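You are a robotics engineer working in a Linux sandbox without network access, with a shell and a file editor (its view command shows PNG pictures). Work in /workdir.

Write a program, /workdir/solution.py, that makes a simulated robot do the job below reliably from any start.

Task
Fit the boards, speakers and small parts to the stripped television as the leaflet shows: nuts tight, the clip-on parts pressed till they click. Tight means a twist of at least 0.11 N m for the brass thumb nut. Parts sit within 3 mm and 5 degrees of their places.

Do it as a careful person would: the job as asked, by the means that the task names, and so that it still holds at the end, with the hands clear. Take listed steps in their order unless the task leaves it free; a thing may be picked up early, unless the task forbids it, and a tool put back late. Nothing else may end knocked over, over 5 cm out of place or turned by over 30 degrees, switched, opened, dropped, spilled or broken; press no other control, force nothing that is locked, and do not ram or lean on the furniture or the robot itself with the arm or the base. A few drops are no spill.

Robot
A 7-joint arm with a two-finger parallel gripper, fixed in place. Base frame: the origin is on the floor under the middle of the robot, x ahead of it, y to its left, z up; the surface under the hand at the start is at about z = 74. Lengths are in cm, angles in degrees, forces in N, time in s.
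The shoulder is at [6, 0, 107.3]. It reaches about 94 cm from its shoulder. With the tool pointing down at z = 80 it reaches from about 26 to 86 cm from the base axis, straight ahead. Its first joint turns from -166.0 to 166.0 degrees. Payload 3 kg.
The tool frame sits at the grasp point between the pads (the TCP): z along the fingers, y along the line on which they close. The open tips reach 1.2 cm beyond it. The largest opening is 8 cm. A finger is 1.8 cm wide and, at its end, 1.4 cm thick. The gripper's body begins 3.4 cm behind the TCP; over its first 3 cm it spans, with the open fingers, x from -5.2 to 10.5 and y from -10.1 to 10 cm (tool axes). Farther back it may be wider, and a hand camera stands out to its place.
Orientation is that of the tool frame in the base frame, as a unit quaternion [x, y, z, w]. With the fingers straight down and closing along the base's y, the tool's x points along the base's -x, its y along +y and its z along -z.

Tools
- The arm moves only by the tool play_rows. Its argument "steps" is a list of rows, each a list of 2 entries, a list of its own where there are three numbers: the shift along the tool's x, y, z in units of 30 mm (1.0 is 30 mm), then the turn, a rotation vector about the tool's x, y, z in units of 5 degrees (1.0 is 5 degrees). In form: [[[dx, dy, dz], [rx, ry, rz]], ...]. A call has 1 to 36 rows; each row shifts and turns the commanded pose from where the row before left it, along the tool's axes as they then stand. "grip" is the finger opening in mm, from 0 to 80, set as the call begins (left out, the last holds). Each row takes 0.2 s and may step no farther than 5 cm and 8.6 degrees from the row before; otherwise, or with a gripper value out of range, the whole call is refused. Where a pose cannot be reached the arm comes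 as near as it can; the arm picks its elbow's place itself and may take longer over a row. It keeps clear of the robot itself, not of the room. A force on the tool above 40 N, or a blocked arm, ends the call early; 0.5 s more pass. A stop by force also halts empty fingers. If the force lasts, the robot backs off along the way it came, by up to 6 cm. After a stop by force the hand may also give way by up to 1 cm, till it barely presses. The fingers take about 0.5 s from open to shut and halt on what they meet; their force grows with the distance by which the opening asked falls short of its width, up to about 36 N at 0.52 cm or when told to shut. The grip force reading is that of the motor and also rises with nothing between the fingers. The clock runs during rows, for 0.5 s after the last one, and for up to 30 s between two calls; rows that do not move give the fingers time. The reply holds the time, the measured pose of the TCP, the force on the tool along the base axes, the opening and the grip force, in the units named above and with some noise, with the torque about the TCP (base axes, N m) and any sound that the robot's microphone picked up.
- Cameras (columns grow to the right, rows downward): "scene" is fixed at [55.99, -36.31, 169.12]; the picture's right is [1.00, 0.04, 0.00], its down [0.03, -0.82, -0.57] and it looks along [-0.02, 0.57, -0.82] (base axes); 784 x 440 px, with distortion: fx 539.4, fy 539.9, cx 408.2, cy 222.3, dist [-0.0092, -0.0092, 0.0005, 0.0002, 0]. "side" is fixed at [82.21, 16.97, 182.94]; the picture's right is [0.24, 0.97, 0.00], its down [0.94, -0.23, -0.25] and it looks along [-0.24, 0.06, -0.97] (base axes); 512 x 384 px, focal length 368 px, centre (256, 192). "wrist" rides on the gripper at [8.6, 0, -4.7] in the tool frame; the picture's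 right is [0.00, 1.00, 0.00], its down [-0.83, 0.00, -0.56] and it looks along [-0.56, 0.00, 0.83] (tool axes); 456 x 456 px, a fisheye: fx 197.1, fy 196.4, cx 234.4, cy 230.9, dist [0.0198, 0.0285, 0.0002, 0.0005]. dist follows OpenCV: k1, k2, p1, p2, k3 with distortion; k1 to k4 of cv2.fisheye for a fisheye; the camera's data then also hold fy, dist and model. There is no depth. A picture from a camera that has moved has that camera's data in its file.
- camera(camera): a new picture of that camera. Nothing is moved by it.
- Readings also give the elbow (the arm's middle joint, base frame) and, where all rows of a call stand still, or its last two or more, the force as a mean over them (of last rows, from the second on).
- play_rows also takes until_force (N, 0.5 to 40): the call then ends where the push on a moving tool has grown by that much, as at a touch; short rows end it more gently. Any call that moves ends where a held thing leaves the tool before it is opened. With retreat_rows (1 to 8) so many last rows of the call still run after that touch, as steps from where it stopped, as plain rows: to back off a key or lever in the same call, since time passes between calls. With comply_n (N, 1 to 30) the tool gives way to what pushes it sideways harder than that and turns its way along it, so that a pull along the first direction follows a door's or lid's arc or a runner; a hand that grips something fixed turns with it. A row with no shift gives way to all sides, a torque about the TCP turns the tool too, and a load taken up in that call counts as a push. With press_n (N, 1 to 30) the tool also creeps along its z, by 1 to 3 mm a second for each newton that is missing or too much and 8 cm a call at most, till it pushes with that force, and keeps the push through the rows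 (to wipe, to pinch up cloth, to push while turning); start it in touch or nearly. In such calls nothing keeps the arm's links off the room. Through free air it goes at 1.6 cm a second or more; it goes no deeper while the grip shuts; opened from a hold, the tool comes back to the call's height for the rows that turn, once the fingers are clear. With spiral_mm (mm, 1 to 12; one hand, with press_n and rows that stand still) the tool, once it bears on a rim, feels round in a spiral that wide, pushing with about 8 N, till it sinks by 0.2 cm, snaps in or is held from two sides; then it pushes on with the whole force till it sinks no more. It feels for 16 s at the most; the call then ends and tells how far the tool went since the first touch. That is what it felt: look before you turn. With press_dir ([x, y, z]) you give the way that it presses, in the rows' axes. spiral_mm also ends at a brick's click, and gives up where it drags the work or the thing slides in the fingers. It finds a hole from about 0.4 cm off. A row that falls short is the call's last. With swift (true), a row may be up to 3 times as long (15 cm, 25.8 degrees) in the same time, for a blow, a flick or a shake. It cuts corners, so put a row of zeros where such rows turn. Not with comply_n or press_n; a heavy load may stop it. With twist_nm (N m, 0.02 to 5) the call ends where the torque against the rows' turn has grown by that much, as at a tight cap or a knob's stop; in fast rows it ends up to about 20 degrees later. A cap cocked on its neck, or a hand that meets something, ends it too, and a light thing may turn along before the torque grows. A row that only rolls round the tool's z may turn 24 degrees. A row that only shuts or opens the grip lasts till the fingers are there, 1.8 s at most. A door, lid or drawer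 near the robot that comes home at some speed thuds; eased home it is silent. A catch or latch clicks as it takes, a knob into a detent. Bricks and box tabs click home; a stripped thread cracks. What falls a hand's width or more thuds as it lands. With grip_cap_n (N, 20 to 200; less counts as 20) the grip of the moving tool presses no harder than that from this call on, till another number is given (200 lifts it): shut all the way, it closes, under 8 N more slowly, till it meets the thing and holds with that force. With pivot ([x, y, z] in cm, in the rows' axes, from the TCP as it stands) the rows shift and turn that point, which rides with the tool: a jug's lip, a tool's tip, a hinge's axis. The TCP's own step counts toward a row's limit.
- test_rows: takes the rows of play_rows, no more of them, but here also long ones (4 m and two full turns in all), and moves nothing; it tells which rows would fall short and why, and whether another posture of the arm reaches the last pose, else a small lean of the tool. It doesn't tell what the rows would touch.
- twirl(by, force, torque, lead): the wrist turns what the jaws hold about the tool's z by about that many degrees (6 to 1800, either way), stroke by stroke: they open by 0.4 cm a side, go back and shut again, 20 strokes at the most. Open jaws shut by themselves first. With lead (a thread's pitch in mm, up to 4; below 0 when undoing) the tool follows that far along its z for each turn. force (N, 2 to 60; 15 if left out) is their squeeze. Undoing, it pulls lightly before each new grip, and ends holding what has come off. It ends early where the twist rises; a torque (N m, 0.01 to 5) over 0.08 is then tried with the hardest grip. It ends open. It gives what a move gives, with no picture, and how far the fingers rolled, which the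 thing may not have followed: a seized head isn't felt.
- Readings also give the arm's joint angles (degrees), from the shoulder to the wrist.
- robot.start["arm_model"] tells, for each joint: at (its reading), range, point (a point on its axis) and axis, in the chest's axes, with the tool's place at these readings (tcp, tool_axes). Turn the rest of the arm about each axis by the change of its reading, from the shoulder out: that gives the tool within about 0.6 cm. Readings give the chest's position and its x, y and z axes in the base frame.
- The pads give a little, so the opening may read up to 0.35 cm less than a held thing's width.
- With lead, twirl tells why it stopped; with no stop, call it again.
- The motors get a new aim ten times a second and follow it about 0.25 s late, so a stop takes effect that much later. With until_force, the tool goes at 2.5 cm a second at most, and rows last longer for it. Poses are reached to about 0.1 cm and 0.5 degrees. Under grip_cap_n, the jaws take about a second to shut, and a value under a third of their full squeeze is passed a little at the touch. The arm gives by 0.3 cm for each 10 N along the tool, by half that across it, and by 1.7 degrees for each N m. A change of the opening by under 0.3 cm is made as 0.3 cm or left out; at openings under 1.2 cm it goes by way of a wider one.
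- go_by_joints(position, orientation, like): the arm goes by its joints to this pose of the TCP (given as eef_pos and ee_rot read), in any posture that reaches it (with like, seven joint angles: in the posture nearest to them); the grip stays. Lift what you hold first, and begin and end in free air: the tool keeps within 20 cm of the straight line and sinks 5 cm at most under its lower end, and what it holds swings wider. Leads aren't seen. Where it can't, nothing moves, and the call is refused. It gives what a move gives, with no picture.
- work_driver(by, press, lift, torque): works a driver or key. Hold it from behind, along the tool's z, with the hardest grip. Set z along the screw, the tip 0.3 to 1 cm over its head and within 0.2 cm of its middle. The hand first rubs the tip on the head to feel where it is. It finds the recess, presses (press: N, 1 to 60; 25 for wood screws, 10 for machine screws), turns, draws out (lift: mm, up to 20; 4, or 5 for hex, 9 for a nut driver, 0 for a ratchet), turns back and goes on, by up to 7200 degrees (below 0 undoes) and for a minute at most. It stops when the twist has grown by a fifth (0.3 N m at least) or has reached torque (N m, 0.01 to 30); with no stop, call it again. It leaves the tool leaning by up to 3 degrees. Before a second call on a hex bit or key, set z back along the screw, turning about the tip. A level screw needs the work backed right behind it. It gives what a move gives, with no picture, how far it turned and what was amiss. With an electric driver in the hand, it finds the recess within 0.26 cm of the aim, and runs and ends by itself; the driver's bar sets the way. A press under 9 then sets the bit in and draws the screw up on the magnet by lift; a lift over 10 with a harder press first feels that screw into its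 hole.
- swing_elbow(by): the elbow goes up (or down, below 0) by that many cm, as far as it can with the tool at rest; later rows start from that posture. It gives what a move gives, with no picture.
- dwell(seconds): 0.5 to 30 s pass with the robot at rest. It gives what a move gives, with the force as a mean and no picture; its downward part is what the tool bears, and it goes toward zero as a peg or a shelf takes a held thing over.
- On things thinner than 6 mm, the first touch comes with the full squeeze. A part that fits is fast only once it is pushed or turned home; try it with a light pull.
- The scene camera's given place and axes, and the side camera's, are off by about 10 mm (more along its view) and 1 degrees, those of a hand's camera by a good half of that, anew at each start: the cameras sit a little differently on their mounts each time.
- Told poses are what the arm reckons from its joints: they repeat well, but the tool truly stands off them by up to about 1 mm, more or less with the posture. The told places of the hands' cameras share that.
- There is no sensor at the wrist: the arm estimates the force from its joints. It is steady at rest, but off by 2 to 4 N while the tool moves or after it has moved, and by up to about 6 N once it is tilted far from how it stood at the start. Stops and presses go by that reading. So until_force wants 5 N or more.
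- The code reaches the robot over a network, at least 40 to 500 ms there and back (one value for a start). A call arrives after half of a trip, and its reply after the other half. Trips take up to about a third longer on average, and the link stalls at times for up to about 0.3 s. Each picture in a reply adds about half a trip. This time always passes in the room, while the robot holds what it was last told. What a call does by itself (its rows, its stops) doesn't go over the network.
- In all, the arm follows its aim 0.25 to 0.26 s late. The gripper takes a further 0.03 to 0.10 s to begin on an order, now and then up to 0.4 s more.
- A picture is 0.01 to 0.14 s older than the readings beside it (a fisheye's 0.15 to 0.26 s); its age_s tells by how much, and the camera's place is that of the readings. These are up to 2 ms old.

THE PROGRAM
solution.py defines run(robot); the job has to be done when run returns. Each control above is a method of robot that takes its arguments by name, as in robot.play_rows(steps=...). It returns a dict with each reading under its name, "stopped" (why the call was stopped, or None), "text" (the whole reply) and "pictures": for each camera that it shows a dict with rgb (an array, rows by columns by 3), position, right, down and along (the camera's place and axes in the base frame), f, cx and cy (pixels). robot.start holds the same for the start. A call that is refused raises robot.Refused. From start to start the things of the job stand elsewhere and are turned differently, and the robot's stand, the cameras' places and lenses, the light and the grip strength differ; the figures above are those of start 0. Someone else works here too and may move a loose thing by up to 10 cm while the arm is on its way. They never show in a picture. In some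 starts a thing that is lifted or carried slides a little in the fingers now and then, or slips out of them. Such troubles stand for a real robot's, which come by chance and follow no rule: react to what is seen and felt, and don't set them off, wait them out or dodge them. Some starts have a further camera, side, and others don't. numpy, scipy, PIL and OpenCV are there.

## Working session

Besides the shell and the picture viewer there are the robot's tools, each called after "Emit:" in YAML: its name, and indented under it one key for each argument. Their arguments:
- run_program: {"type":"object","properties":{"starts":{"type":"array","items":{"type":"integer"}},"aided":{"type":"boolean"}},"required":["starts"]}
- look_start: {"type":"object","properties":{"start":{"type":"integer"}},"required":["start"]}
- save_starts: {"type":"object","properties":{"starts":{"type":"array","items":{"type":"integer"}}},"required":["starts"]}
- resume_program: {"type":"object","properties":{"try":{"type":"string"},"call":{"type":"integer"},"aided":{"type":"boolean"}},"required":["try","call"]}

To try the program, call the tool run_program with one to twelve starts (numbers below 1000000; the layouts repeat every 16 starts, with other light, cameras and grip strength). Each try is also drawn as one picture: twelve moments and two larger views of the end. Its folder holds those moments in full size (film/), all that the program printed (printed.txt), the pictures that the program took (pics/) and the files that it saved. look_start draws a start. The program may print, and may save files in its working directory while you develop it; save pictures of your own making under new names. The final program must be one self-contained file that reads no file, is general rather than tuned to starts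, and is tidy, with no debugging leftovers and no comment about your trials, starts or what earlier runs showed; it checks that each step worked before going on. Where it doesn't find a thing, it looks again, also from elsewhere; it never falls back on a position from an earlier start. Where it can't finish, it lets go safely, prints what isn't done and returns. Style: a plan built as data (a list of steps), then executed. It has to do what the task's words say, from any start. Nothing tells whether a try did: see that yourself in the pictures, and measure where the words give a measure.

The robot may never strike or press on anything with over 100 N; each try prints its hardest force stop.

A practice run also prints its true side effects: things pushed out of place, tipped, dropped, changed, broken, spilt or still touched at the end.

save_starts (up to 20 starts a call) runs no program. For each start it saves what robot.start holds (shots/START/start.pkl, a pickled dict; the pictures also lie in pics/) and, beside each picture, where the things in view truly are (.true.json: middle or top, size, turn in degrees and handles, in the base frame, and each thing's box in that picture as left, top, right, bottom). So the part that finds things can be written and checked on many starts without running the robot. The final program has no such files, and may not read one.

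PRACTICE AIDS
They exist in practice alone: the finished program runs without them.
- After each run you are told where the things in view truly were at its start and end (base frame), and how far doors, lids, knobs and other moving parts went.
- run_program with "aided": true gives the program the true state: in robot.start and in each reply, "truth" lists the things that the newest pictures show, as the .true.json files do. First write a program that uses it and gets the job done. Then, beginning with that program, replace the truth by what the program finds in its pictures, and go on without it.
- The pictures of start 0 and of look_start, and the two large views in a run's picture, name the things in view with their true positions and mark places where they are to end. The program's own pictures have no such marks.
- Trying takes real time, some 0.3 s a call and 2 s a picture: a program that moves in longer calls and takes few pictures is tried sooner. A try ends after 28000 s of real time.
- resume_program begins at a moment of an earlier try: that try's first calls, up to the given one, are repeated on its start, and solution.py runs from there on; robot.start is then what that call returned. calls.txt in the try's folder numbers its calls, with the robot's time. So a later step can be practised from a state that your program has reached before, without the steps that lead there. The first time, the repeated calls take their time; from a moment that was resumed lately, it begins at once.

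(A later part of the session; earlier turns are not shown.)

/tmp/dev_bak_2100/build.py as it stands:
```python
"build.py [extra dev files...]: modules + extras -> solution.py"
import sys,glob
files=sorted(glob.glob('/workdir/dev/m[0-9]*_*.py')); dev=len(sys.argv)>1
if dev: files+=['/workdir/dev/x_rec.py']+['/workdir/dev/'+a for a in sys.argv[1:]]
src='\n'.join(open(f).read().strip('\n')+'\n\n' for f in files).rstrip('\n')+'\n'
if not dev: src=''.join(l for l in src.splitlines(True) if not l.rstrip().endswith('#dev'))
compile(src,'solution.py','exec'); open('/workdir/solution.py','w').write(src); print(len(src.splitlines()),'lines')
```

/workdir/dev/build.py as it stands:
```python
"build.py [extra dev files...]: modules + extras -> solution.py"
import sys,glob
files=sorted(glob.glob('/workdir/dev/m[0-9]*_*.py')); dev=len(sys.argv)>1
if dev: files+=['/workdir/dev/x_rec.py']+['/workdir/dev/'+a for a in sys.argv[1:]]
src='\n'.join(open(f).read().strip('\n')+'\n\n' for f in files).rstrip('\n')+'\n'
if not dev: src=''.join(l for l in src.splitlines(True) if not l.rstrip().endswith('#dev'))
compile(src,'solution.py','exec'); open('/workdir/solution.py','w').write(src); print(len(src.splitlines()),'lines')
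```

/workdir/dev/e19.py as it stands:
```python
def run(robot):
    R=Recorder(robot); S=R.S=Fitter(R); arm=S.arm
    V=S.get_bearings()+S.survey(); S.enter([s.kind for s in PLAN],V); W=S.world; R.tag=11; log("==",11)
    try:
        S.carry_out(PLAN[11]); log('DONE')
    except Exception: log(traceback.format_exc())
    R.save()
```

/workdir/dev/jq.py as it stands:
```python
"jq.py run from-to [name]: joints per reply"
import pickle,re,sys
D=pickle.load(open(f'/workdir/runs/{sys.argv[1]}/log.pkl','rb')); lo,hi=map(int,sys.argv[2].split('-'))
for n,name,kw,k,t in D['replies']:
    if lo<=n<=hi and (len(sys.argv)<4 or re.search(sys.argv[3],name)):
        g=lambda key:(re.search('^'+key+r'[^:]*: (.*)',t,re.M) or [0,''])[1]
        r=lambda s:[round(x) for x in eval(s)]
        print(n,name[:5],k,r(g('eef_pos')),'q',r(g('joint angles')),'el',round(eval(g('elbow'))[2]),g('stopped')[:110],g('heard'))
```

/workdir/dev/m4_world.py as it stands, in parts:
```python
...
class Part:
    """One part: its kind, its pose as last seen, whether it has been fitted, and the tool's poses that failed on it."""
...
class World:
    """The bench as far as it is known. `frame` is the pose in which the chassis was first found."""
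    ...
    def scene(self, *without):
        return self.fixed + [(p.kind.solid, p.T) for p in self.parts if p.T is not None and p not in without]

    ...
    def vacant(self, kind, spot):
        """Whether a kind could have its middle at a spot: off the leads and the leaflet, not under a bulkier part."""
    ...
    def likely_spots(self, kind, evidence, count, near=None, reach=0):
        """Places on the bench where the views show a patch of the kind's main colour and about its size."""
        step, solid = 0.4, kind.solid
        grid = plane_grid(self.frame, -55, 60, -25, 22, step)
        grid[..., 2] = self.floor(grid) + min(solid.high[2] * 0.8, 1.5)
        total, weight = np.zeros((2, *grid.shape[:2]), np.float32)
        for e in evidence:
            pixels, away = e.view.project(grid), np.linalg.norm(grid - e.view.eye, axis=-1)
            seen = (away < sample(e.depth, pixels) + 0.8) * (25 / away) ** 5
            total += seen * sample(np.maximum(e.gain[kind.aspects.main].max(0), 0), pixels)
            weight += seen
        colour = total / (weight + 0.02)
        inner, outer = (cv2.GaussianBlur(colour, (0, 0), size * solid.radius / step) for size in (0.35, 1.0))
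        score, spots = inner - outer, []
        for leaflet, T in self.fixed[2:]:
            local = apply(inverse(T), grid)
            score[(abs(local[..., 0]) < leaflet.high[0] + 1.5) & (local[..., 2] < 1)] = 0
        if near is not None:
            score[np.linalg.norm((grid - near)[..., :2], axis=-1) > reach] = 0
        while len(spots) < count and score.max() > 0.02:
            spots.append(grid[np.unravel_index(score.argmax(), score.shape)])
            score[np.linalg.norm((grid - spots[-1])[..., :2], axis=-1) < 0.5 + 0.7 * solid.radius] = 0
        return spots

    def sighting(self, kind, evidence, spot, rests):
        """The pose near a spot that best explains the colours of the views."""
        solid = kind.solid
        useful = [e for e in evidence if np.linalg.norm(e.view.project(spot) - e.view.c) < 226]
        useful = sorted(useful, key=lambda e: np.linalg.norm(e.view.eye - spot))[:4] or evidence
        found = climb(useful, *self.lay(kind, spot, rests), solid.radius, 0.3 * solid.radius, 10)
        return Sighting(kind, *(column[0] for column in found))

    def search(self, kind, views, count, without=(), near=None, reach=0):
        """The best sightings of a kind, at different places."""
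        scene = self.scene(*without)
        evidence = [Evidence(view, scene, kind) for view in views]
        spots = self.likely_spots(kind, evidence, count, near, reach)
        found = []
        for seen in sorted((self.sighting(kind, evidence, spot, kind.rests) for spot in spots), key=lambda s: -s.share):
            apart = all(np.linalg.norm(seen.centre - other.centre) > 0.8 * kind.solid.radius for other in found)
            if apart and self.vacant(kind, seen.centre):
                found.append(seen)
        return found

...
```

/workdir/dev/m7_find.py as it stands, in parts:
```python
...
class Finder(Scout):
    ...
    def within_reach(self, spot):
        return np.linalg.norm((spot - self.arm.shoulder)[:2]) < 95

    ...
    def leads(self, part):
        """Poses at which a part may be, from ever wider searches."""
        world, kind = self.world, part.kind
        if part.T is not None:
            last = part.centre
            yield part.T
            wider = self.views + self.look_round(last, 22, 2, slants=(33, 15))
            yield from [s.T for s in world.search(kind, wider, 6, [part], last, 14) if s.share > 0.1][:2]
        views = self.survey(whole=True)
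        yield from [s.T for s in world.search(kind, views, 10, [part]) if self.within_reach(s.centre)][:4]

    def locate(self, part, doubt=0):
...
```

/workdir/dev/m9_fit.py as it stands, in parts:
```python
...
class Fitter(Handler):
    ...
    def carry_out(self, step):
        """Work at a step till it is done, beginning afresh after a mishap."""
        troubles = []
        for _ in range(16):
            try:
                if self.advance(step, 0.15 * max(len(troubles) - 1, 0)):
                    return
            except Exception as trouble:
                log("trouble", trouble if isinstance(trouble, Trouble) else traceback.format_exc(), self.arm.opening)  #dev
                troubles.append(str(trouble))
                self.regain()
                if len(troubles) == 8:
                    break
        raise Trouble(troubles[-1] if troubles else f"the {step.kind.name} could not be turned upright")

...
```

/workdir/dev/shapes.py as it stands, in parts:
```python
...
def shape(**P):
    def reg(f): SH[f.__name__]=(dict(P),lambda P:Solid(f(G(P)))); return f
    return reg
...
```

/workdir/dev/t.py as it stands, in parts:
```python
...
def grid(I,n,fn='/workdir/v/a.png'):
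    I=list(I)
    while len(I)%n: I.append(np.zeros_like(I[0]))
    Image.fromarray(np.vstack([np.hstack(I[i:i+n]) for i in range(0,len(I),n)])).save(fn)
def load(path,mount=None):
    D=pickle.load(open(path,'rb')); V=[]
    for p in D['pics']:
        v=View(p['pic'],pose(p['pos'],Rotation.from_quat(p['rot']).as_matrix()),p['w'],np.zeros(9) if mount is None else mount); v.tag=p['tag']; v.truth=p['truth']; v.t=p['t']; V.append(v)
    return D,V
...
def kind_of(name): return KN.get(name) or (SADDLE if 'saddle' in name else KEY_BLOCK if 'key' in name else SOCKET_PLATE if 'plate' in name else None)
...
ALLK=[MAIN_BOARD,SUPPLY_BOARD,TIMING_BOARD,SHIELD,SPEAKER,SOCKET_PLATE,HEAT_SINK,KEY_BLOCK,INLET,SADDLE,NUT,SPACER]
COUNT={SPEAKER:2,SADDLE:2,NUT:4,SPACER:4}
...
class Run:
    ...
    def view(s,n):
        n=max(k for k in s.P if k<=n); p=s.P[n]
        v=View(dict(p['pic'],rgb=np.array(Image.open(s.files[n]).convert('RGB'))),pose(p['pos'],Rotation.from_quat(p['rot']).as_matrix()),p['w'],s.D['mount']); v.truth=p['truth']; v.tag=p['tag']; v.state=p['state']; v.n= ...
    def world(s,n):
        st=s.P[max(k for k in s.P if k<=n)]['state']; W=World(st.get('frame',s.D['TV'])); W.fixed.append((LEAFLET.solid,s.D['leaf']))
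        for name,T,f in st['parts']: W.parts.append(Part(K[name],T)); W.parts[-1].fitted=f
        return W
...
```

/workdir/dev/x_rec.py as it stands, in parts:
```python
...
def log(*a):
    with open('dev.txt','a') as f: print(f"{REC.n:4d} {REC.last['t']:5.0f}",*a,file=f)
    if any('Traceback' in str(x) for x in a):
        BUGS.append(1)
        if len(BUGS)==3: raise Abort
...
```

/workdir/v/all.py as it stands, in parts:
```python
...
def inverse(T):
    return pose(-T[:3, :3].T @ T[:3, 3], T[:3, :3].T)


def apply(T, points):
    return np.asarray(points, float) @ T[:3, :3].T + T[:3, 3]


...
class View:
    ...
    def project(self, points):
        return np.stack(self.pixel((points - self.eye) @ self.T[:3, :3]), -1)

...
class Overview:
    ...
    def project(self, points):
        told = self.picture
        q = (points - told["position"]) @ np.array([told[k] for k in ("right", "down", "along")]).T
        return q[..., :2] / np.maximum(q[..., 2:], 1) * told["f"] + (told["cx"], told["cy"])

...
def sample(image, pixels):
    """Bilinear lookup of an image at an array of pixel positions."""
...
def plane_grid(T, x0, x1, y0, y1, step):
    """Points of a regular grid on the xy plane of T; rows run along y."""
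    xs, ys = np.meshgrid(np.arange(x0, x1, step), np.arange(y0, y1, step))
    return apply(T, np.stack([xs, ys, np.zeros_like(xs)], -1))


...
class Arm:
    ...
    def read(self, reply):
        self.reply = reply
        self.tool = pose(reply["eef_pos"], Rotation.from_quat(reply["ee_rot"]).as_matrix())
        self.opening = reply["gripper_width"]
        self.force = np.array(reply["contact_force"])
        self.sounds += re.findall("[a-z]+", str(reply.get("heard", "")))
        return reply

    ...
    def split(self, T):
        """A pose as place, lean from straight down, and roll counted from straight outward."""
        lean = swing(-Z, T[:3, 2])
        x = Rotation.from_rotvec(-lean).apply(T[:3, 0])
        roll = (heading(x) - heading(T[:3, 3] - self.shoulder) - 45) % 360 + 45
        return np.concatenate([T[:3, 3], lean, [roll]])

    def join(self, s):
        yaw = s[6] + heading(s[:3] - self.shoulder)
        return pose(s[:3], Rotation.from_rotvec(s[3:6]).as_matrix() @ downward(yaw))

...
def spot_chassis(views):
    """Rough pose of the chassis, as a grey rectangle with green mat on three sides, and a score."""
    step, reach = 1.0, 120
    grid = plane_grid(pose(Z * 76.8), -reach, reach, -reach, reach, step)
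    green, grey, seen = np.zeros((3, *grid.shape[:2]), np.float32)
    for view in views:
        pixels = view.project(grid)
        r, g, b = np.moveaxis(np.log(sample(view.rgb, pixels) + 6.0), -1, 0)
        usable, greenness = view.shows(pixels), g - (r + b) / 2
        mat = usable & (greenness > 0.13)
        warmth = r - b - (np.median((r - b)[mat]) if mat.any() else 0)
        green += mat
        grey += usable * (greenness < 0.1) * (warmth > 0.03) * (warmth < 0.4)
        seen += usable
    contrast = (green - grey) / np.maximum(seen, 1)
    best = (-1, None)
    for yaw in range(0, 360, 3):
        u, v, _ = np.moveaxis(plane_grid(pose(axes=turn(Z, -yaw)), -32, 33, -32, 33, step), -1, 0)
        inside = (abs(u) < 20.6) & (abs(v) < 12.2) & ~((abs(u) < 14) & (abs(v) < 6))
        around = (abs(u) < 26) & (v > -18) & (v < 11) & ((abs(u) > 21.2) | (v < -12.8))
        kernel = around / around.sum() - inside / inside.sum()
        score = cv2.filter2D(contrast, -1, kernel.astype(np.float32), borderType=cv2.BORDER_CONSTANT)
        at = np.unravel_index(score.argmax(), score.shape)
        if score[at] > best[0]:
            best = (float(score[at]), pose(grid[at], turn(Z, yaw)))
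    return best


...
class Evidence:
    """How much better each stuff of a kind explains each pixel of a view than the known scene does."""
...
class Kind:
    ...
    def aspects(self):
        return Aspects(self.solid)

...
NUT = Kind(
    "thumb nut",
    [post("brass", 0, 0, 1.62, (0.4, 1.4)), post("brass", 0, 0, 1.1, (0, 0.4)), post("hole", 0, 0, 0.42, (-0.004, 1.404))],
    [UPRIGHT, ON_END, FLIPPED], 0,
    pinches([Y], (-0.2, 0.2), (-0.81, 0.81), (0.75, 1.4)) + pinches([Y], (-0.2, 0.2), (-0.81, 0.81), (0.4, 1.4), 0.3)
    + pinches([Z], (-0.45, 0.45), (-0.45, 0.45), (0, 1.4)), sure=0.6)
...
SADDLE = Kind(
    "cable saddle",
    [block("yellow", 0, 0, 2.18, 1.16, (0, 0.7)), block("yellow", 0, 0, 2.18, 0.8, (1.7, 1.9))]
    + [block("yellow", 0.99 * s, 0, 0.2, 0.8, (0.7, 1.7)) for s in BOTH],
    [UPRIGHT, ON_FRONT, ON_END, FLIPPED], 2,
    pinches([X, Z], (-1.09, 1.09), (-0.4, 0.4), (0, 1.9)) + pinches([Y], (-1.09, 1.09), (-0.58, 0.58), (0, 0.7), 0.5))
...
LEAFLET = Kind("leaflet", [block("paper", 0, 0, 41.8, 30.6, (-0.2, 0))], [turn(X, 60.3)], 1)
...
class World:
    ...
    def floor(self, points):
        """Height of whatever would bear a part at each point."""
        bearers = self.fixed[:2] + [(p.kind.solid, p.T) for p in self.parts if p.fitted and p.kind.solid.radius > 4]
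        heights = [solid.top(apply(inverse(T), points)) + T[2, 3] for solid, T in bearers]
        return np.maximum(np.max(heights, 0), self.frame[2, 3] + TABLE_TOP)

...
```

View /workdir/v/a.png

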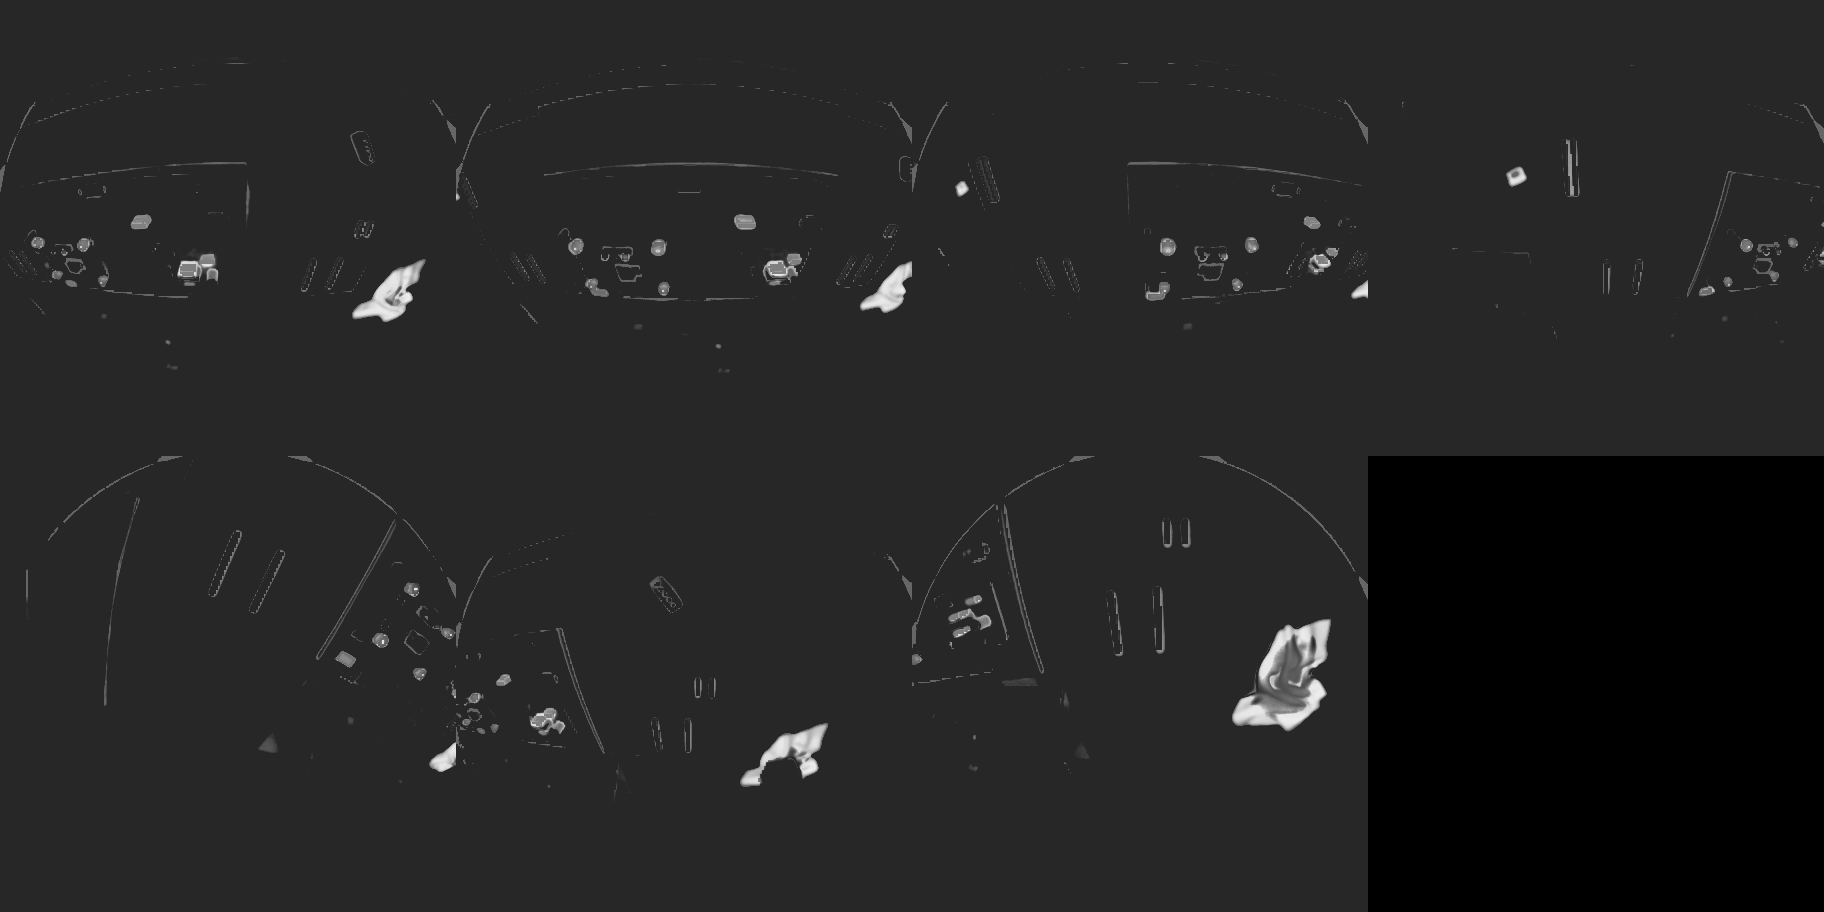

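```bash
cd /workdir; export OMP_NUM_THREADS=1 OPENBLAS_NUM_THREADS=1; python - <<'E'
p='dev/m4_world.py'; s=open(p).read()
s=s.replace('''        """Places on the bench where the views show a patch of the kind's main colour and about its size."""
''','''        """Places where the views show a patch of the kind's main colour and size, and how much more of it lies round each."""
''')
s=s.replace('''        inner, outer = (cv2.GaussianBlur(colour, (0, 0), size * solid.radius / step) for size in (0.35, 1.0))
        score, spots = inner - outer, []
''','''        inner, outer, wide = (cv2.GaussianBlur(colour, (0, 0), size * solid.radius / step) for size in (0.35, 1, 2.5))
        excess = 2 * np.maximum(wide - 0.06, 0)
        score, spots = inner - outer - excess, []
''')
s=s.replace('''            spots.append(grid[np.unravel_index(score.argmax(), score.shape)])
            score[np.linalg.norm((grid - spots[-1])[..., :2], axis=-1) < 0.5 + 0.7 * solid.radius] = 0
''','''            at = np.unravel_index(score.argmax(), score.shape)
            spots.append((grid[at], excess[at]))
            score[np.linalg.norm((grid - grid[at])[..., :2], axis=-1) < 0.5 + 0.7 * solid.radius] = 0
''')
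s=s.replace('''        found = []
        for seen in sorted((self.sighting(kind, evidence, spot, kind.rests) for spot in spots), key=lambda s: -s.share):
''','''        sightings, found = [(self.sighting(kind, evidence, spot, kind.rests), excess) for spot, excess in spots], []
        for seen, _ in sorted(sightings, key=lambda pair: pair[1] - pair[0].share):
''')
open(p,'w').write(s)
E
cat > dev/c_en.py <<'E'
exec(open('/workdir/dev/t.py').read())
import os
from multiprocessing import Pool
for k in ALLK: k.aspects
def one(name):
    R=Run(name); ns=sorted(R.P); F=R.D['TV']
    first=min(n for n in ns if R.P[n]['state'] and R.P[n]['state']['parts'])
    pre=[n for n in ns if n<first]; cal=[n for n in pre if R.P[n]['state']]
    V=[R.view(n) for n in cal[:4]+pre[-4:]]
    W=World(F); W.fixed.append((LEAFLET.solid,R.D['leaf']))
    tr={}
    for n in ns:
        if R.P[n]['tag']=='': 
            for t in R.P[n]['truth'] or []: tr[(t['name'],tuple(np.round(t['centre'])))]=t
    late={(t['name'],tuple(np.round(t['centre']))):t for n in ns for t in R.P[n]['truth'] or [] if 'saddle' in t['name'] or 'key' in t['name'] or 'plate' in t['name']}
    tr=list(tr.values())+list(late.values()); out=[]
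    for kind in sorted(ALLK,key=lambda k:-k.solid.bulk):
        n=COUNT.get(kind,1); ev=[Evidence(v,W.scene(),kind) for v in V]
        S=[(W.sighting(kind,ev,s,kind.rests),x) for s,x in W.likely_spots(kind,ev,n+6)]
        mine=[np.array(t['centre']) for t in tr if kind_of(t['name']) is kind]; found=[]; txt=''
        for g,x in sorted(S,key=lambda p:p[1]-p[0].share):
            if all(np.linalg.norm(g.centre-o.centre)>.8*kind.solid.radius for o in found) and W.vacant(kind,g.centre) and len(found)<n+1:
                found.append(g); ok=mine and min(np.linalg.norm(g.centre-c) for c in mine)<1.5
                if len(found)<=n:
                    W.parts.append(Part(kind,g.T))
                    if (mine and not ok) or x>.02: txt+=f' [{"ok" if ok else "?" if not mine else "BAD"} {g.share:.2f}-{x:.2f} @%.0f,%.0f]'%tuple(apply(inverse(F),g.centre)[:2])
        if len(found)<n: txt+=' FEW'
        if txt: out.append(kind.name+txt)
    print(name,len(V),'; '.join(out),flush=True)
if __name__=='__main__':
    with Pool(2) as p: p.map(one,[d.split('/')[-1] for a in sys.argv[1:] for d in sorted(glob.glob('/workdir/runs/'+a))],1)
E
time python dev/c_en.py '029_*' '024_*'
```

```text
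029_start12 8 main board [ok 0.69-0.05 @33,9]
029_start113 8 main board [ok 0.55-0.04 @36,12]; tin shield [ok 0.55-0.02 @-26,5]
029_start22 8 main board [ok 0.70-0.05 @33,14]; tin shield [ok 0.66-0.02 @-32,-2]; cable saddle [? 0.36-0.02 @-56,12]
029_start29 8 main board [ok 0.62-0.04 @41,5]; tin shield [ok 0.54-0.02 @-30,-4]
029_start30 8 main board [ok 0.62-0.03 @43,4]; tin shield [ok 0.67-0.02 @-30,-4]; thumb nut [BAD 0.30-0.02 @-55,15]
029_start32 8 main board [ok 0.67-0.02 @31,7]; supply board [ok 0.51-0.03 @-38,9]; tin shield [ok 0.65-0.03 @-26,-3]
029_start34 8 main board [ok 0.60-0.03 @42,6]; tin shield [ok 0.48-0.02 @-30,-4]; nylon spacer [BAD 0.51-0.00 @44,1]
029_start35 8 main board [ok 0.66-0.05 @43,9]
029_start36 8 main board [ok 0.56-0.05 @40,14]
029_start37 8 main board [ok 0.70-0.04 @43,5]; supply board [ok 0.42-0.03 @-42,8]; tin shield [ok 0.63-0.03 @-28,2]
029_start39 8 main board [ok 0.60-0.04 @35,13]
029_start40 8 supply board [ok 0.53-0.04 @-43,9]; tin shield [ok 0.55-0.03 @-29,-0]; thumb nut [BAD 0.44-0.00 @48,-11]
024_start12 8 main board [ok 0.58-0.05 @33,9]
024_start15 8 main board [ok 0.57-0.04 @31,14]; supply board [ok 0.46-0.06 @-44,8]; tin shield [ok 0.56-0.03 @-28,4]
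024_start16 8 
024_start18 8 main board [ok 0.69-0.04 @42,7]; supply board [ok 0.46-0.02 @-35,10]
024_start19 8 main board [ok 0.56-0.04 @43,9]; tin shield [ok 0.68-0.02 @-29,-2]
024_start22 8 main board [ok 0.69-0.06 @33,15]; tin shield [ok 0.65-0.02 @-32,-2]; cable saddle [? 0.38-0.03 @-57,12]
024_start26 8 main board [ok 0.61-0.04 @41,4]; cable saddle [? 0.34-0.04 @-57,13]; thumb nut [BAD 0.40-0.00 @-26,-22]
024_start25 8 main board [ok 0.54-0.05 @36,12]; tin shield [ok 0.61-0.03 @-30,-4]
024_start29 8 main board [ok 0.64-0.03 @41,5]; tin shield [ok 0.60-0.02 @-30,-4]
024_start28 8 main board [ok 0.71-0.04 @33,9]
024_start31 8 main board [ok 0.66-0.05 @31,15]; supply board [ok 0.55-0.06 @-44,9]; tin shield [ok 0.58-0.03 @-28,4]multiprocessing.pool.RemoteTraceback: 
"""
Traceback (most recent call last):
  File "/workdir/dev/c_en.py", line 6, in one
    R=Run(name); ns=sorted(R.P); F=R.D['TV']
  File "<string>", line 163, in __init__
FileNotFoundError: [Errno 2] No such file or directory: '/workdir/runs/024_start30/log.pkl'
"""

The above exception was the direct cause of the following exception:

Traceback (most recent call last):
  File "/workdir/dev/c_en.py", line 31, in <module>
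    with Pool(2) as p: p.map(one,[d.split('/')[-1] for a in sys.argv[1:] for d in sorted(glob.glob('/workdir/runs/'+a))],1)
                       ~~~~~^^^^^^^^^^^^^^^^^^^^^^^^^^^^^^^^^^^^^^^^^^^^^^^^^^^^^^^^^^^^^^^^^^^^^^^^^^^^^^^^^^^^^^^^^^^^^^^
FileNotFoundError: [Errno 2] No such file or directory: '/workdir/runs/024_start30/log.pkl'

real	3m29.726s
user	6m22.492s
sys	0m9.523s
```

```bash
cd /workdir; export OMP_NUM_THREADS=1 OPENBLAS_NUM_THREADS=1; python - <<'E'
p='dev/m4_world.py'; s=open(p).read()
s=s.replace('''        """Places where the views show a patch of the kind's main colour and size, and how much more of it lies round each."""
''','''        """Places where the views show a patch of the kind's main colour, each with a mark-down for a patch far too large."""
''')
s=s.replace('''        inner, outer, wide = (cv2.GaussianBlur(colour, (0, 0), size * solid.radius / step) for size in (0.35, 1, 2.5))
        excess = 2 * np.maximum(wide - 0.06, 0)
        score, spots = inner - outer - excess, []
''','''        inner, outer = (cv2.GaussianBlur(colour, (0, 0), size * solid.radius / step) for size in (0.35, 1.0))
        patches = cv2.connectedComponents((inner > 0.15).astype(np.uint8))[1]
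        sizes = np.bincount(patches.ravel())[patches] * (patches > 0) * (step / solid.radius) ** 2 / math.pi
        excess = np.clip(0.06 * (sizes - 3), 0, 0.25)
        score, spots = (inner - outer) * (1 - 3 * excess), []
''')
open(p,'w').write(s)
E
sed -i "s/for d in sorted(glob.glob('\/workdir\/runs\/'+a))\]/for d in sorted(glob.glob('\/workdir\/runs\/'+a)) if os.path.exists(d+'\/log.pkl')]/" dev/c_en.py
time python dev/c_en.py '029_*' '024_*'; cat > dev/c_q.py <<'E'
exec(open('/workdir/dev/t.py').read())
R=Run('029_start40'); W=R.world(996); F=R.D['TV']
p=[p for p in W.parts if p.kind is SADDLE and not p.fitted][0]
V=[R.view(n) for n in sorted(R.P) if 996<n<1014]
for g in W.search(SADDLE,V,10,[p]): print(apply(inverse(F),g.centre).round(1),round(g.share,2),round(g.merit))
E
python dev/c_q.py
```

```text
029_start12 8 
029_start113 8 
029_start22 8 
029_start29 8 
029_start30 8 thumb nut [BAD 0.30-0.00 @-55,15] [BAD 0.25-0.00 @-52,20]
029_start32 8 
029_start34 8 nylon spacer [BAD 0.51-0.00 @44,1]
029_start35 8 
029_start36 8 
029_start37 8 
029_start39 8 thumb nut [BAD 0.37-0.00 @48,-11]
029_start40 8 thumb nut [BAD 0.44-0.00 @48,-11]
024_start12 8 
024_start15 8 
024_start16 8 thumb nut [BAD 0.33-0.00 @-55,15]
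024_start18 8 
024_start19 8 
024_start22 8 
024_start26 8 thumb nut [BAD 0.38-0.00 @-27,-23]
024_start25 8 
024_start28 8 
024_start29 8 
024_start31 8 
[-54.7   9.8  -1. ] 0.36 142
[-53.7  23.3  -2. ] 0.34 85
[-53.8  13.4  -1.3] 0.34 127
[-51.1  22.6  -1.1] 0.31 97
[-51.1  21.2  -1.1] 0.3 98
[ 48.8 -11.1  -1.6] 0.28 87
real	3m44.198s
user	6m45.121s
sys	0m9.854s
```

```bash
cd /workdir; export OMP_NUM_THREADS=1 OPENBLAS_NUM_THREADS=1; cat > dev/c_q.py <<'E'
exec(open('/workdir/dev/t.py').read())
I=[]
for name,n0 in (('029_start40',996),('029_start39',0),('029_start30',0)):
  R=Run(name); F=R.D['TV']; ns=sorted(R.P)
  if n0:
    W=R.world(996); p=[p for p in W.parts if p.kind is SADDLE and not p.fitted][0]; V=[R.view(n) for n in sorted(R.P) if 996<n<1014]; sc=W.scene(p)
  else:
    first=min(n for n in ns if R.P[n]['state'] and R.P[n]['state']['parts']); pre=[n for n in ns if n<first]; cal=[n for n in pre if R.P[n]['state']]
    V=[R.view(n) for n in cal[:4]+pre[-4:]]; W=R.world(first); sc=W.scene()
  row=[]
  for kind in (SADDLE,NUT):
    evidence=[Evidence(v,sc,kind) for v in V]; step,solid=.4,kind.solid
    grid_=plane_grid(W.frame,-70,60,-25,32,step); grid_[...,2]=W.floor(grid_)+min(solid.high[2]*.8,1.5)
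    total,weight=np.zeros((2,*grid_.shape[:2]),np.float32)
    for e in evidence:
        pixels,away=e.view.project(grid_),np.linalg.norm(grid_-e.view.eye,axis=-1)
        seen=(away<sample(e.depth,pixels)+.8)*(25/away)**5
        total+=seen*sample(np.maximum(e.gain[kind.aspects.main].max(0),0),pixels); weight+=seen
    c=total/(weight+.02); im=np.dstack([np.clip(255*c,0,255).astype(np.uint8)]*3); im[:,int(15/.4),0]=255; im[int(47/.4),:,0]=255; im[(c>.1)&(c<.2),2]=200
    I.append(cv2.resize(im[::-1],None,fx=2.5,fy=2.5,interpolation=cv2.INTER_NEAREST))
grid(I,2)
E
python dev/c_q.py
```

```text
(no output)
```

View /workdir/v/a.png

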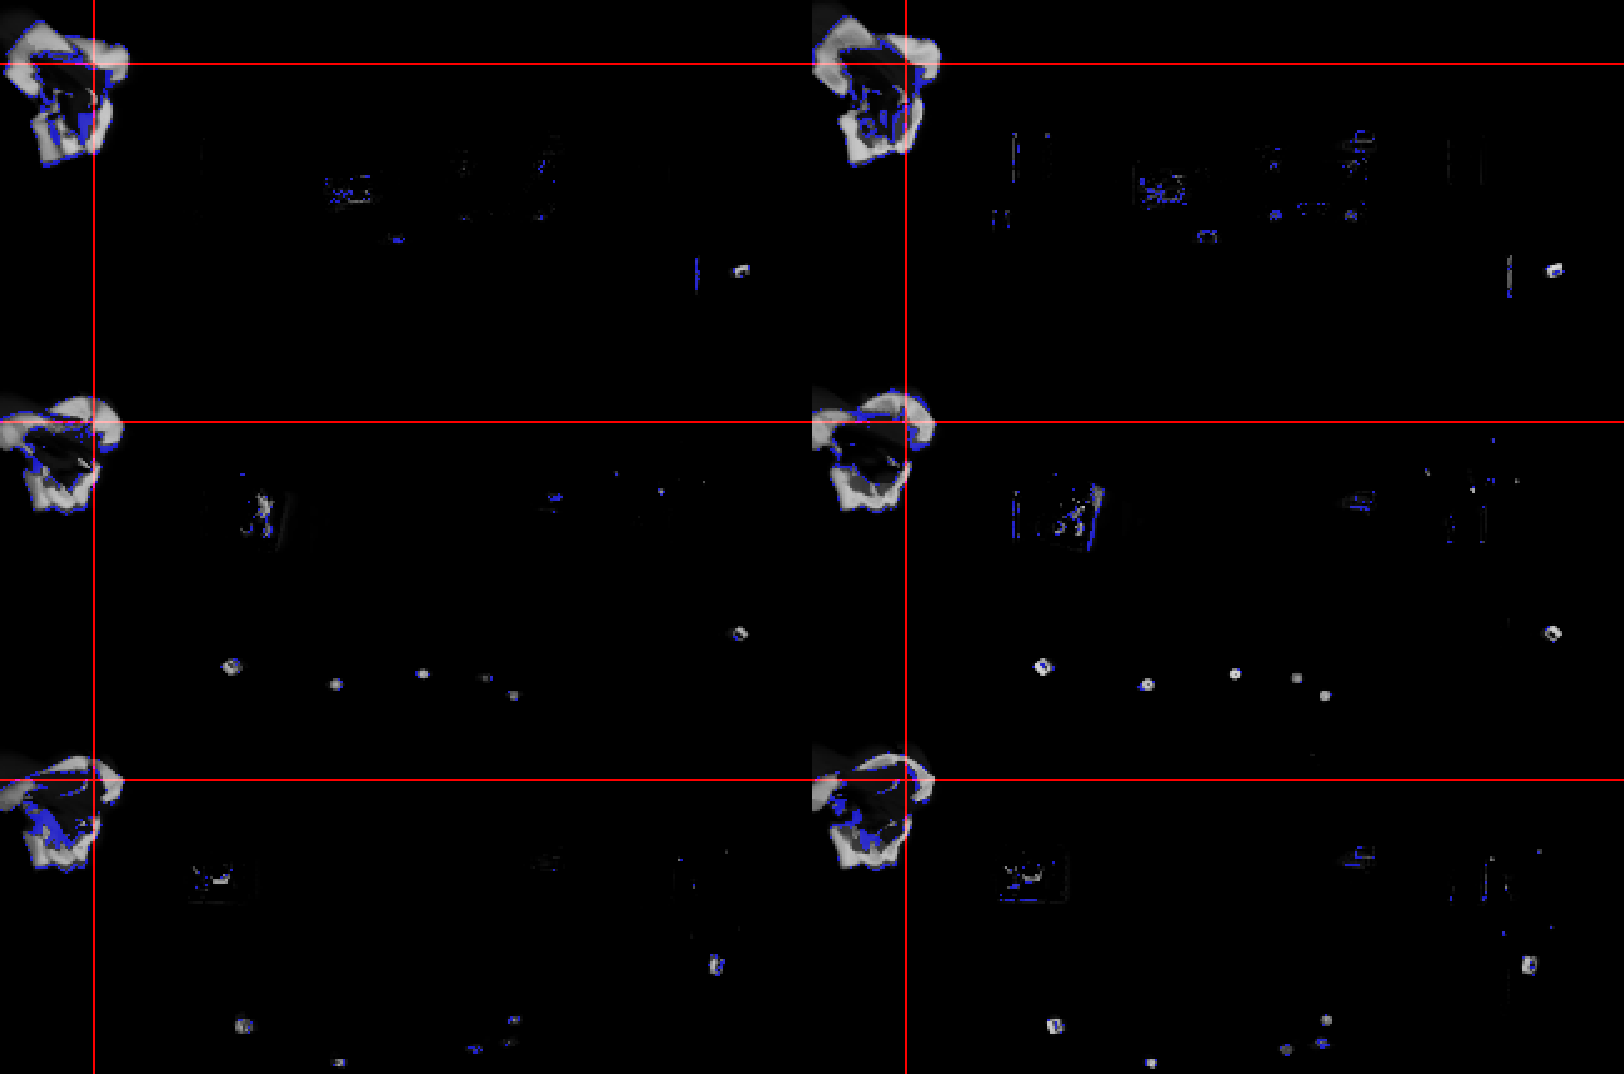

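```bash
cd /workdir; export OMP_NUM_THREADS=1 OPENBLAS_NUM_THREADS=1; python - <<'E'
p='dev/m4_world.py'; s=open(p).read()
s=s.replace('''        grid = plane_grid(self.frame, -55, 60, -25, 22, step)
''','''        grid = plane_grid(self.frame, -70, 60, -25, 32, step)
''')
s=s.replace('''        score, spots = (inner - outer) * (1 - 3 * excess), []
''','''        x, y, _ = np.moveaxis(apply(inverse(self.frame), grid), -1, 0)
        score, spots = (inner - outer) * (1 - 3 * excess) * (x > -55) * (y < 22), []
''')
open(p,'w').write(s)
p='dev/m7_find.py'; s=open(p).read()
s=s.replace('''        yield from [s.T for s in world.search(kind, views, 10, [part]) if self.within_reach(s.centre)][:4]
''','''        found, tried = [s for s in world.search(kind, views, 10, [part]) if self.within_reach(s.centre)], []
        for _ in found[:4]:
            seen = max(found, key=lambda s: all(np.linalg.norm(s.centre - other.centre) > 8 for other in tried))
            found.remove(seen)
            tried.append(seen)
            yield seen.T
''')
s=s.replace('''        """Poses at which a part may be, from ever wider searches."""''','''        """Poses at which a part may be, from ever wider searches; those beside one that was tried come last."""''')
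open(p,'w').write(s)
E
sed -i 's/if (mine and not ok) or x>.02:/if (mine and not ok) or x>.02 or apply(inverse(F),g.centre)[0]<-49:/' dev/c_en.py
time python dev/c_en.py '029_*' '024_*'; cat > dev/c_q.py <<'E'
exec(open('/workdir/dev/t.py').read())
R=Run('029_start40'); W=R.world(996); F=R.D['TV']
p=[p for p in W.parts if p.kind is SADDLE and not p.fitted][0]
V=[R.view(n) for n in sorted(R.P) if 996<n<1014]
for g in W.search(SADDLE,V,10,[p]): print(apply(inverse(F),g.centre).round(1),round(g.share,2),round(g.merit))
E
python dev/c_q.py
```

```text
029_start12 8 
029_start113 8 
029_start29 8 
029_start22 8 
029_start32 8 
029_start30 8 
029_start34 8 
029_start35 8 
029_start36 8 
029_start37 8 
029_start39 8 
029_start40 8 
024_start12 8 
024_start15 8 
024_start16 8 
024_start18 8 
024_start19 8 
024_start22 8 
024_start25 8 
024_start26 8 
024_start28 8 
024_start29 8 
024_start31 8 thumb nut [BAD 0.33-0.00 @-41,5]
[ 48.9 -11.   -2.1] 0.31 90
[ 48.4 -11.1  -1. ] 0.24 70
[-55.2   9.7  -1.3] 0.37 147
[-53.7  13.8  -1.2] 0.35 132
[-51.   21.2  -0.9] 0.29 97
[-6.9 -5.7  0.7] -0.01 -6
real	3m43.504s
user	6m47.331s
sys	0m11.346s
```

```bash
cd /workdir; python dev/lg.py '029_start113' 17 18 | cut -c1-200 | head -50;  python dev/jq.py 029_start113 780-795 | cut -c1-150; python - <<'E'
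import pickle
D=pickle.load(open('/workdir/runs/029_start113/log.pkl','rb'))
for r in D['replies']:
    if r[0] in (787,788): print(r[:4]); print(r[4])
E
```

```text
# 029_start113
722 1959 == 17 cable saddle 3378
728 1972 identify cable saddle 1.03/0.48/0.37 t90
730 1977 pick axZ o3.1 G[0 -.8 1.] sl90 tilt0 c3.08 share .74 moved [0 -.03 -.03]
734 1983 shut 1.8 for 1.9 [-.04 0 .03 .3 .2 -.2] 38.7
735 1985 hold .77 .0
741 1999 set down .05 [1.1 -.2 1.8]
742 2001 open [1.3 -.3 1.2] ['snap']
749 2012 identify cable saddle 1.06/0.50/0.33 t90
751 2020 pick axX o3.0 G[0 1.1 1.6] sl40 tilt50 c1.77 share .80 moved [.07 -.07 .]
755 2026 shut 2.12 for 2.18 [.02 -.01 .02 -.1 0 -.3] 39.0
756 2028 hold .95 .0
763 2044 set down .03 [-.1 -.9 1.9]
764 2046 open [.1 -1.1 1.] ['snap']
771 2059 identify cable saddle .99/0.42/0.22 t2
773 2064 pick axX o3.4 G[0 0 1.8] sl0 tilt2 c0.14 share .51 moved [.04 -.07 .]
777 2070 shut 2.1 for 2.18 [.08 -.04 0 0 0 -.2] 39.3
778 2072 hold 1.22 .0
780 2076 hold 1.22 -.05
780 2076 held .50>0.50 [-.03 -.03 -.13 -.1 -.4 .2] t1
780 2076 tv .62 [.06 .02 .01] [.22 .05 -.2]
783 2080 over [-.01 .02 .73] .4
784 2082 down [-.02 .02 .16] F[2. 0 .] w2.15 stop 8
785 2084 press 12 [54.46 9.88 78.27] F[-2. 0 11.] w2.15
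786 2087 press 18 [54.43 9.88 78.16] F[-6. -1. 18.] w2.15 {'heard': 'snap'}
788 2089 open [1.4 .1 -.4] ['snap']
793 2098 tv .52 [-.03 .04 .04] [.19 .01 -.3]
793 2098 check 2 .35/0.49 [-.13 .06 .08 .7 1.7 -.7] t2 ['snap']
793 2098 == 18 cable saddle 3744
799 2110 identify cable saddle 1.01/0.44/0.31 t117
805 2128 identify key block 1.04/0.43/0.16 t18
807 2136 pick axY o2.7 G[1.2 0 2.2] sl22 tilt4 c0.36 share .61 moved [.04 .09 .02]
811 2142 shut 1.5 for 1.52 [-.08 .03 -.03 .2 -.1 -.3] 39.6
812 2144 hold 1.03 .0
817 2155 set down .19 [.7 .2 2.8]
818 2157 open [1.3 -.2 1.6] ['snap']
825 2172 identify cable saddle .96/0.42/0.32 t119
827 2180 pick axX o2.7 G[0 -1.2 1.] sl57 tilt63 c2.85 share .51 moved [-.14 .09 -.02]
831 2186 shut 2.12 for 2.18 [.02 .03 -.04 0 .1 -.1] 39.0
832 2188 hold .91 .0
837 2199 set down .11 [.9 -.2 2.8]
838 2201 open [1.2 -.1 2.1] ['snap']
845 2214 identify cable saddle .99/0.41/0.18 t1
847 2219 pick axX o3.0 G[0 .2 1.8] sl0 tilt1 c0.29 share .57 moved [.08 -.09 .]
851 2225 shut 2.15 for 2.18 [.06 .05 -.01 0 .3 -.] 39.2
852 2227 hold 1.26 .0
854 2231 hold 1.26 .0
854 2231 held .28>0.39 [0 .01 -.16 -.4 .6 .1] t1
854 2231 tv .53 [-.03 0 .03] [.2 -.03 -.3]
857 2235 over [.03 0 .68] .4
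781 play_ 1 [54, 10, 79] q [26, 23, -13, 137, 14, 21, 1] el 133  
782 play_ 1 [54, 10, 79] q [27, 24, -13, 136, 14, 22, 1] el 133  
783 play_ 1 [54, 10, 79] q [26, 24, -12, 137, 15, 21, 1] el 133  
784 play_ 12 [54, 10, 78] q [26, 25, -12, 136, 15, 20, 0] el 132 the force on the tool changed by as much as was asked; the commanded pose now lies on
785 play_ 10 [54, 10, 78] q [25, 25, -12, 136, 15, 20, 0] el 132  
786 play_ 10 [54, 10, 78] q [26, 25, -12, 137, 15, 19, 1] el 132  snap
787 play_ 1 [54, 10, 78] q [26, 25, -12, 137, 15, 19, 1] el 132  
788 play_ 4 [54, 10, 78] q [26, 25, -12, 137, 15, 19, 1] el 133 the force on the tool passed its limit at 40 N (the readings are from after the stop);
789 play_ 4 [54, 10, 81] q [28, 20, -14, 138, 12, 22, 3] el 134  
790 play_ 7 [55, 10, 81] q [24, 22, -11, 136, 11, 23, -8] el 134  
792 play_ 20 [52, 11, 82] q [-5, 17, 16, 142, -12, 22, -140] el 135  
794 play_ 12 [37, 39, 80] q [24, 26, 25, 135, -27, 24, -130] el 133  
(787, 'play_rows', {}, 1)
t: 2087.8
eef_pos: [54.43, 9.88, 78.16]
ee_rot: [0.003, 1.0, -0.002, 0.002]
contact_force: [-3.0, 0.4, 8.7]
moment: [-0.24, -0.16, 0.03]
gripper_width: 2.15
finger_force: 38.8
joint angles: [25.9, 25.2, -12.0, 136.7, 15.0, 19.1, 1.1]
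elbow: [25.41, 7.51, 132.4]
joints allow a turn about the tool's z of: [150.0, -260.0]
chest position: [-0.03, -0.01, 107.29]
chest axes: [[1.0, 0.0, 0.0003], [0.0, 1.0, 0.0], [-0.0003, 0.0, 1.0]]
(788, 'play_rows', {'grip': 33.8}, 4)
t: 2089.1
eef_pos: [54.47, 9.79, 78.18]
ee_rot: [0.004, 1.0, -0.003, 0.004]
contact_force: [1.4, 0.1, -0.4]
mean force: [-1.46, -1.38, 4.39]
moment: [-0.02, 0.28, 0.12]
gripper_width: 3.35
finger_force: 0.0
joint angles: [26.0, 25.2, -12.1, 136.9, 14.9, 18.6, 1.3]
elbow: [25.4, 7.51, 132.51]
joints allow a turn about the tool's z of: [150.0, -260.0]
chest position: [-0.0, -0.01, 107.29]
chest axes: [[1.0, 0.0, 0.0], [0.0, 1.0, 0.0], [0.0, 0.0, 1.0]]
stops so far: 1, the hardest at 40 N
stopped in row 1: the force on the tool passed its limit at 40 N (the readings are from after the stop); the commanded pose is now the measured one
```

```bash
cd /workdir; python - <<'E'
import pickle,re,glob,os
for d in sorted(glob.glob('/workdir/runs/02[349]_*')):
    if not os.path.exists(d+'/log.pkl'): continue
    D=pickle.load(open(d+'/log.pkl','rb')); R=D['replies']
    for i,r in enumerate(R):
        if re.search('heard.*pop',r[4]) or 'passed its limit' in r[4]:
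            print('##',d[-12:],[p['tag'] for p in D['pics'] if p['n']<r[0]][-1])
            for q in R[i-3:i+1]:
                g=lambda k:(re.search('^'+k+r'[^:]*: (.*)',q[4],re.M) or [0,''])[1]
                print('  ',q[0],{k:v for k,v in q[2].items() if k!='press_dir'},q[3],g('eef_pos'),g('contact_force'),g('mean force'),g('gripper_width'),g('heard'),g('stopped')[:40])
E
```

```text
## /023_start11 11
   559 {'press_n': 18} 10 [54.74, 20.12, 79.94] [-7.9, -2.5, 18.9] [-7.52, -2.35, 17.71] 0.0  
   560 {'press_n': 24} 10 [54.76, 20.11, 79.95] [-10.1, -3.6, 25.6] [-9.63, -3.28, 23.85] 0.0  
   561 {'press_n': 30} 10 [54.74, 20.1, 79.84] [-11.4, -3.9, 29.2] [-11.76, -4.06, 29.29] 0.0 snap 
   562 {} 1 [54.77, 20.14, 79.85] [-1.9, -0.3, 1.8]  0.0  the force on the tool passed its limit a
## /023_start11 18
   811 {'press_n': 12} 10 [56.17, 3.57, 78.18] [-2.0, 1.3, 11.6] [-1.87, 1.29, 10.89] 2.14  
   812 {'press_n': 18} 10 [56.15, 3.58, 78.14] [-3.3, -0.2, 17.8] [-3.57, 0.16, 17.32] 2.14 snap 
   813 {} 1 [56.16, 3.58, 78.14] [-0.9, 1.5, 7.7]  2.14  
   814 {'grip': 29.8} 4 [56.16, 3.58, 78.14] [-0.6, 0.2, -0.5] [-0.54, 0.23, -0.15] 2.94 pop 
## /023_start14 18
   844 {'press_n': 12} 10 [51.4, 41.91, 78.14] [-3.4, -3.2, 11.4] [-3.34, -3.31, 11.36] 2.15  
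   845 {'press_n': 18} 10 [51.4, 41.91, 78.12] [-5.5, -4.7, 17.7] [-5.51, -4.77, 17.38] 2.15  
   846 {'press_n': 24} 10 [51.4, 41.92, 78.09] [-7.3, -5.1, 23.7] [-7.53, -5.26, 23.47] 2.15 snap 
   847 {} 1 [51.42, 41.92, 78.14] [-5.0, -3.1, 11.6]  2.15 pop 
## /024_start16 18
   892 {'press_n': 12} 10 [54.55, 31.45, 78.24] [-3.1, -3.3, 11.9] [-3.06, -3.09, 11.31] 2.15  
   893 {'press_n': 18} 10 [54.54, 31.48, 78.17] [-6.1, -5.1, 18.3] [-5.84, -4.74, 17.3] 2.15  
   894 {'press_n': 24} 10 [54.55, 31.48, 78.16] [-8.5, -6.4, 23.8] [-8.18, -6.21, 23.67] 2.15 snap 
   895 {} 1 [54.56, 31.49, 78.17] [-3.6, -3.1, 12.3]  2.15 pop 
## /024_start25 18
   765 {'swift': True, 'grip': 80} 18 [59.52, 0.81, 79.72] [-1.5, 0.1, 0.2] [-1.32, 0.18, 0.28] 8.0  
   767 {'swift': True, 'grip': 80} 13 [59.94, 1.27, 79.65] [-0.8, 0.4, -0.9] [-0.94, 0.43, -0.78] 8.0  
   769 {'swift': True, 'grip': 0} 19 [58.21, 2.59, 79.15] [-2.7, -0.9, 0.5] [-2.44, -0.25, 0.52] 0.0  
   770 {'until_force': 8} 11 [58.19, 2.5, 76.07] [-0.1, 1.5, 1.8]  0.0  the force on the tool passed its limit a
## 029_start113 17
   785 {'press_n': 12} 10 [54.46, 9.88, 78.27] [-1.6, -0.5, 10.8] [-1.84, -0.55, 11.32] 2.15  
   786 {'press_n': 18} 10 [54.43, 9.88, 78.16] [-5.9, -1.0, 17.7] [-5.29, -0.91, 17.11] 2.15 snap 
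   787 {} 1 [54.43, 9.88, 78.16] [-3.0, 0.4, 8.7]  2.15  
   788 {'grip': 33.8} 4 [54.47, 9.79, 78.18] [1.4, 0.1, -0.4] [-1.46, -1.38, 4.39] 3.35  the force on the tool passed its limit a
## /029_start29 18
   841 {'until_force': 6} 11 [51.7, 28.42, 78.27] [0.3, -1.5, 3.9]  2.15  the force on the tool changed by as much
   842 {'press_n': 12} 10 [51.72, 28.44, 78.23] [-0.5, -2.1, 11.8] [-0.64, -2.18, 11.14] 2.15  
   843 {'press_n': 18} 10 [51.73, 28.46, 78.18] [-3.0, -1.9, 18.0] [-1.99, -3.03, 17.78] 2.15 snap 
   844 {} 1 [51.72, 28.44, 78.25] [0.2, 0.3, 8.3]  2.15 pop 
## /029_start36 18
   914 {'until_force': 6} 12 [47.64, 45.43, 78.21] [-1.2, 0.3, 0.1]  2.14  the force on the tool changed by as much
   915 {'press_n': 12} 10 [47.65, 45.44, 78.18] [-4.4, -2.9, 10.3] [-4.69, -3.19, 11.32] 2.14  
   916 {'press_n': 18} 10 [47.66, 45.43, 78.12] [-6.5, -5.4, 18.5] [-6.27, -5.08, 17.45] 2.14 snap 
   917 {} 1 [47.66, 45.43, 78.12] [-2.7, -2.3, 8.9]  2.14 pop 
```

```bash
cd /workdir; export OMP_NUM_THREADS=1 OPENBLAS_NUM_THREADS=1; python - <<'E'
p='dev/m9_fit.py'; s=open(p).read()
s=s.replace('''                troubles.append(str(trouble))
''','''                print(f"Mishap: {trouble}.")
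                troubles.append(str(trouble))
''')
open(p,'w').write(s)
E
python dev/build.py e19.py
```

```text
2263 lines
```

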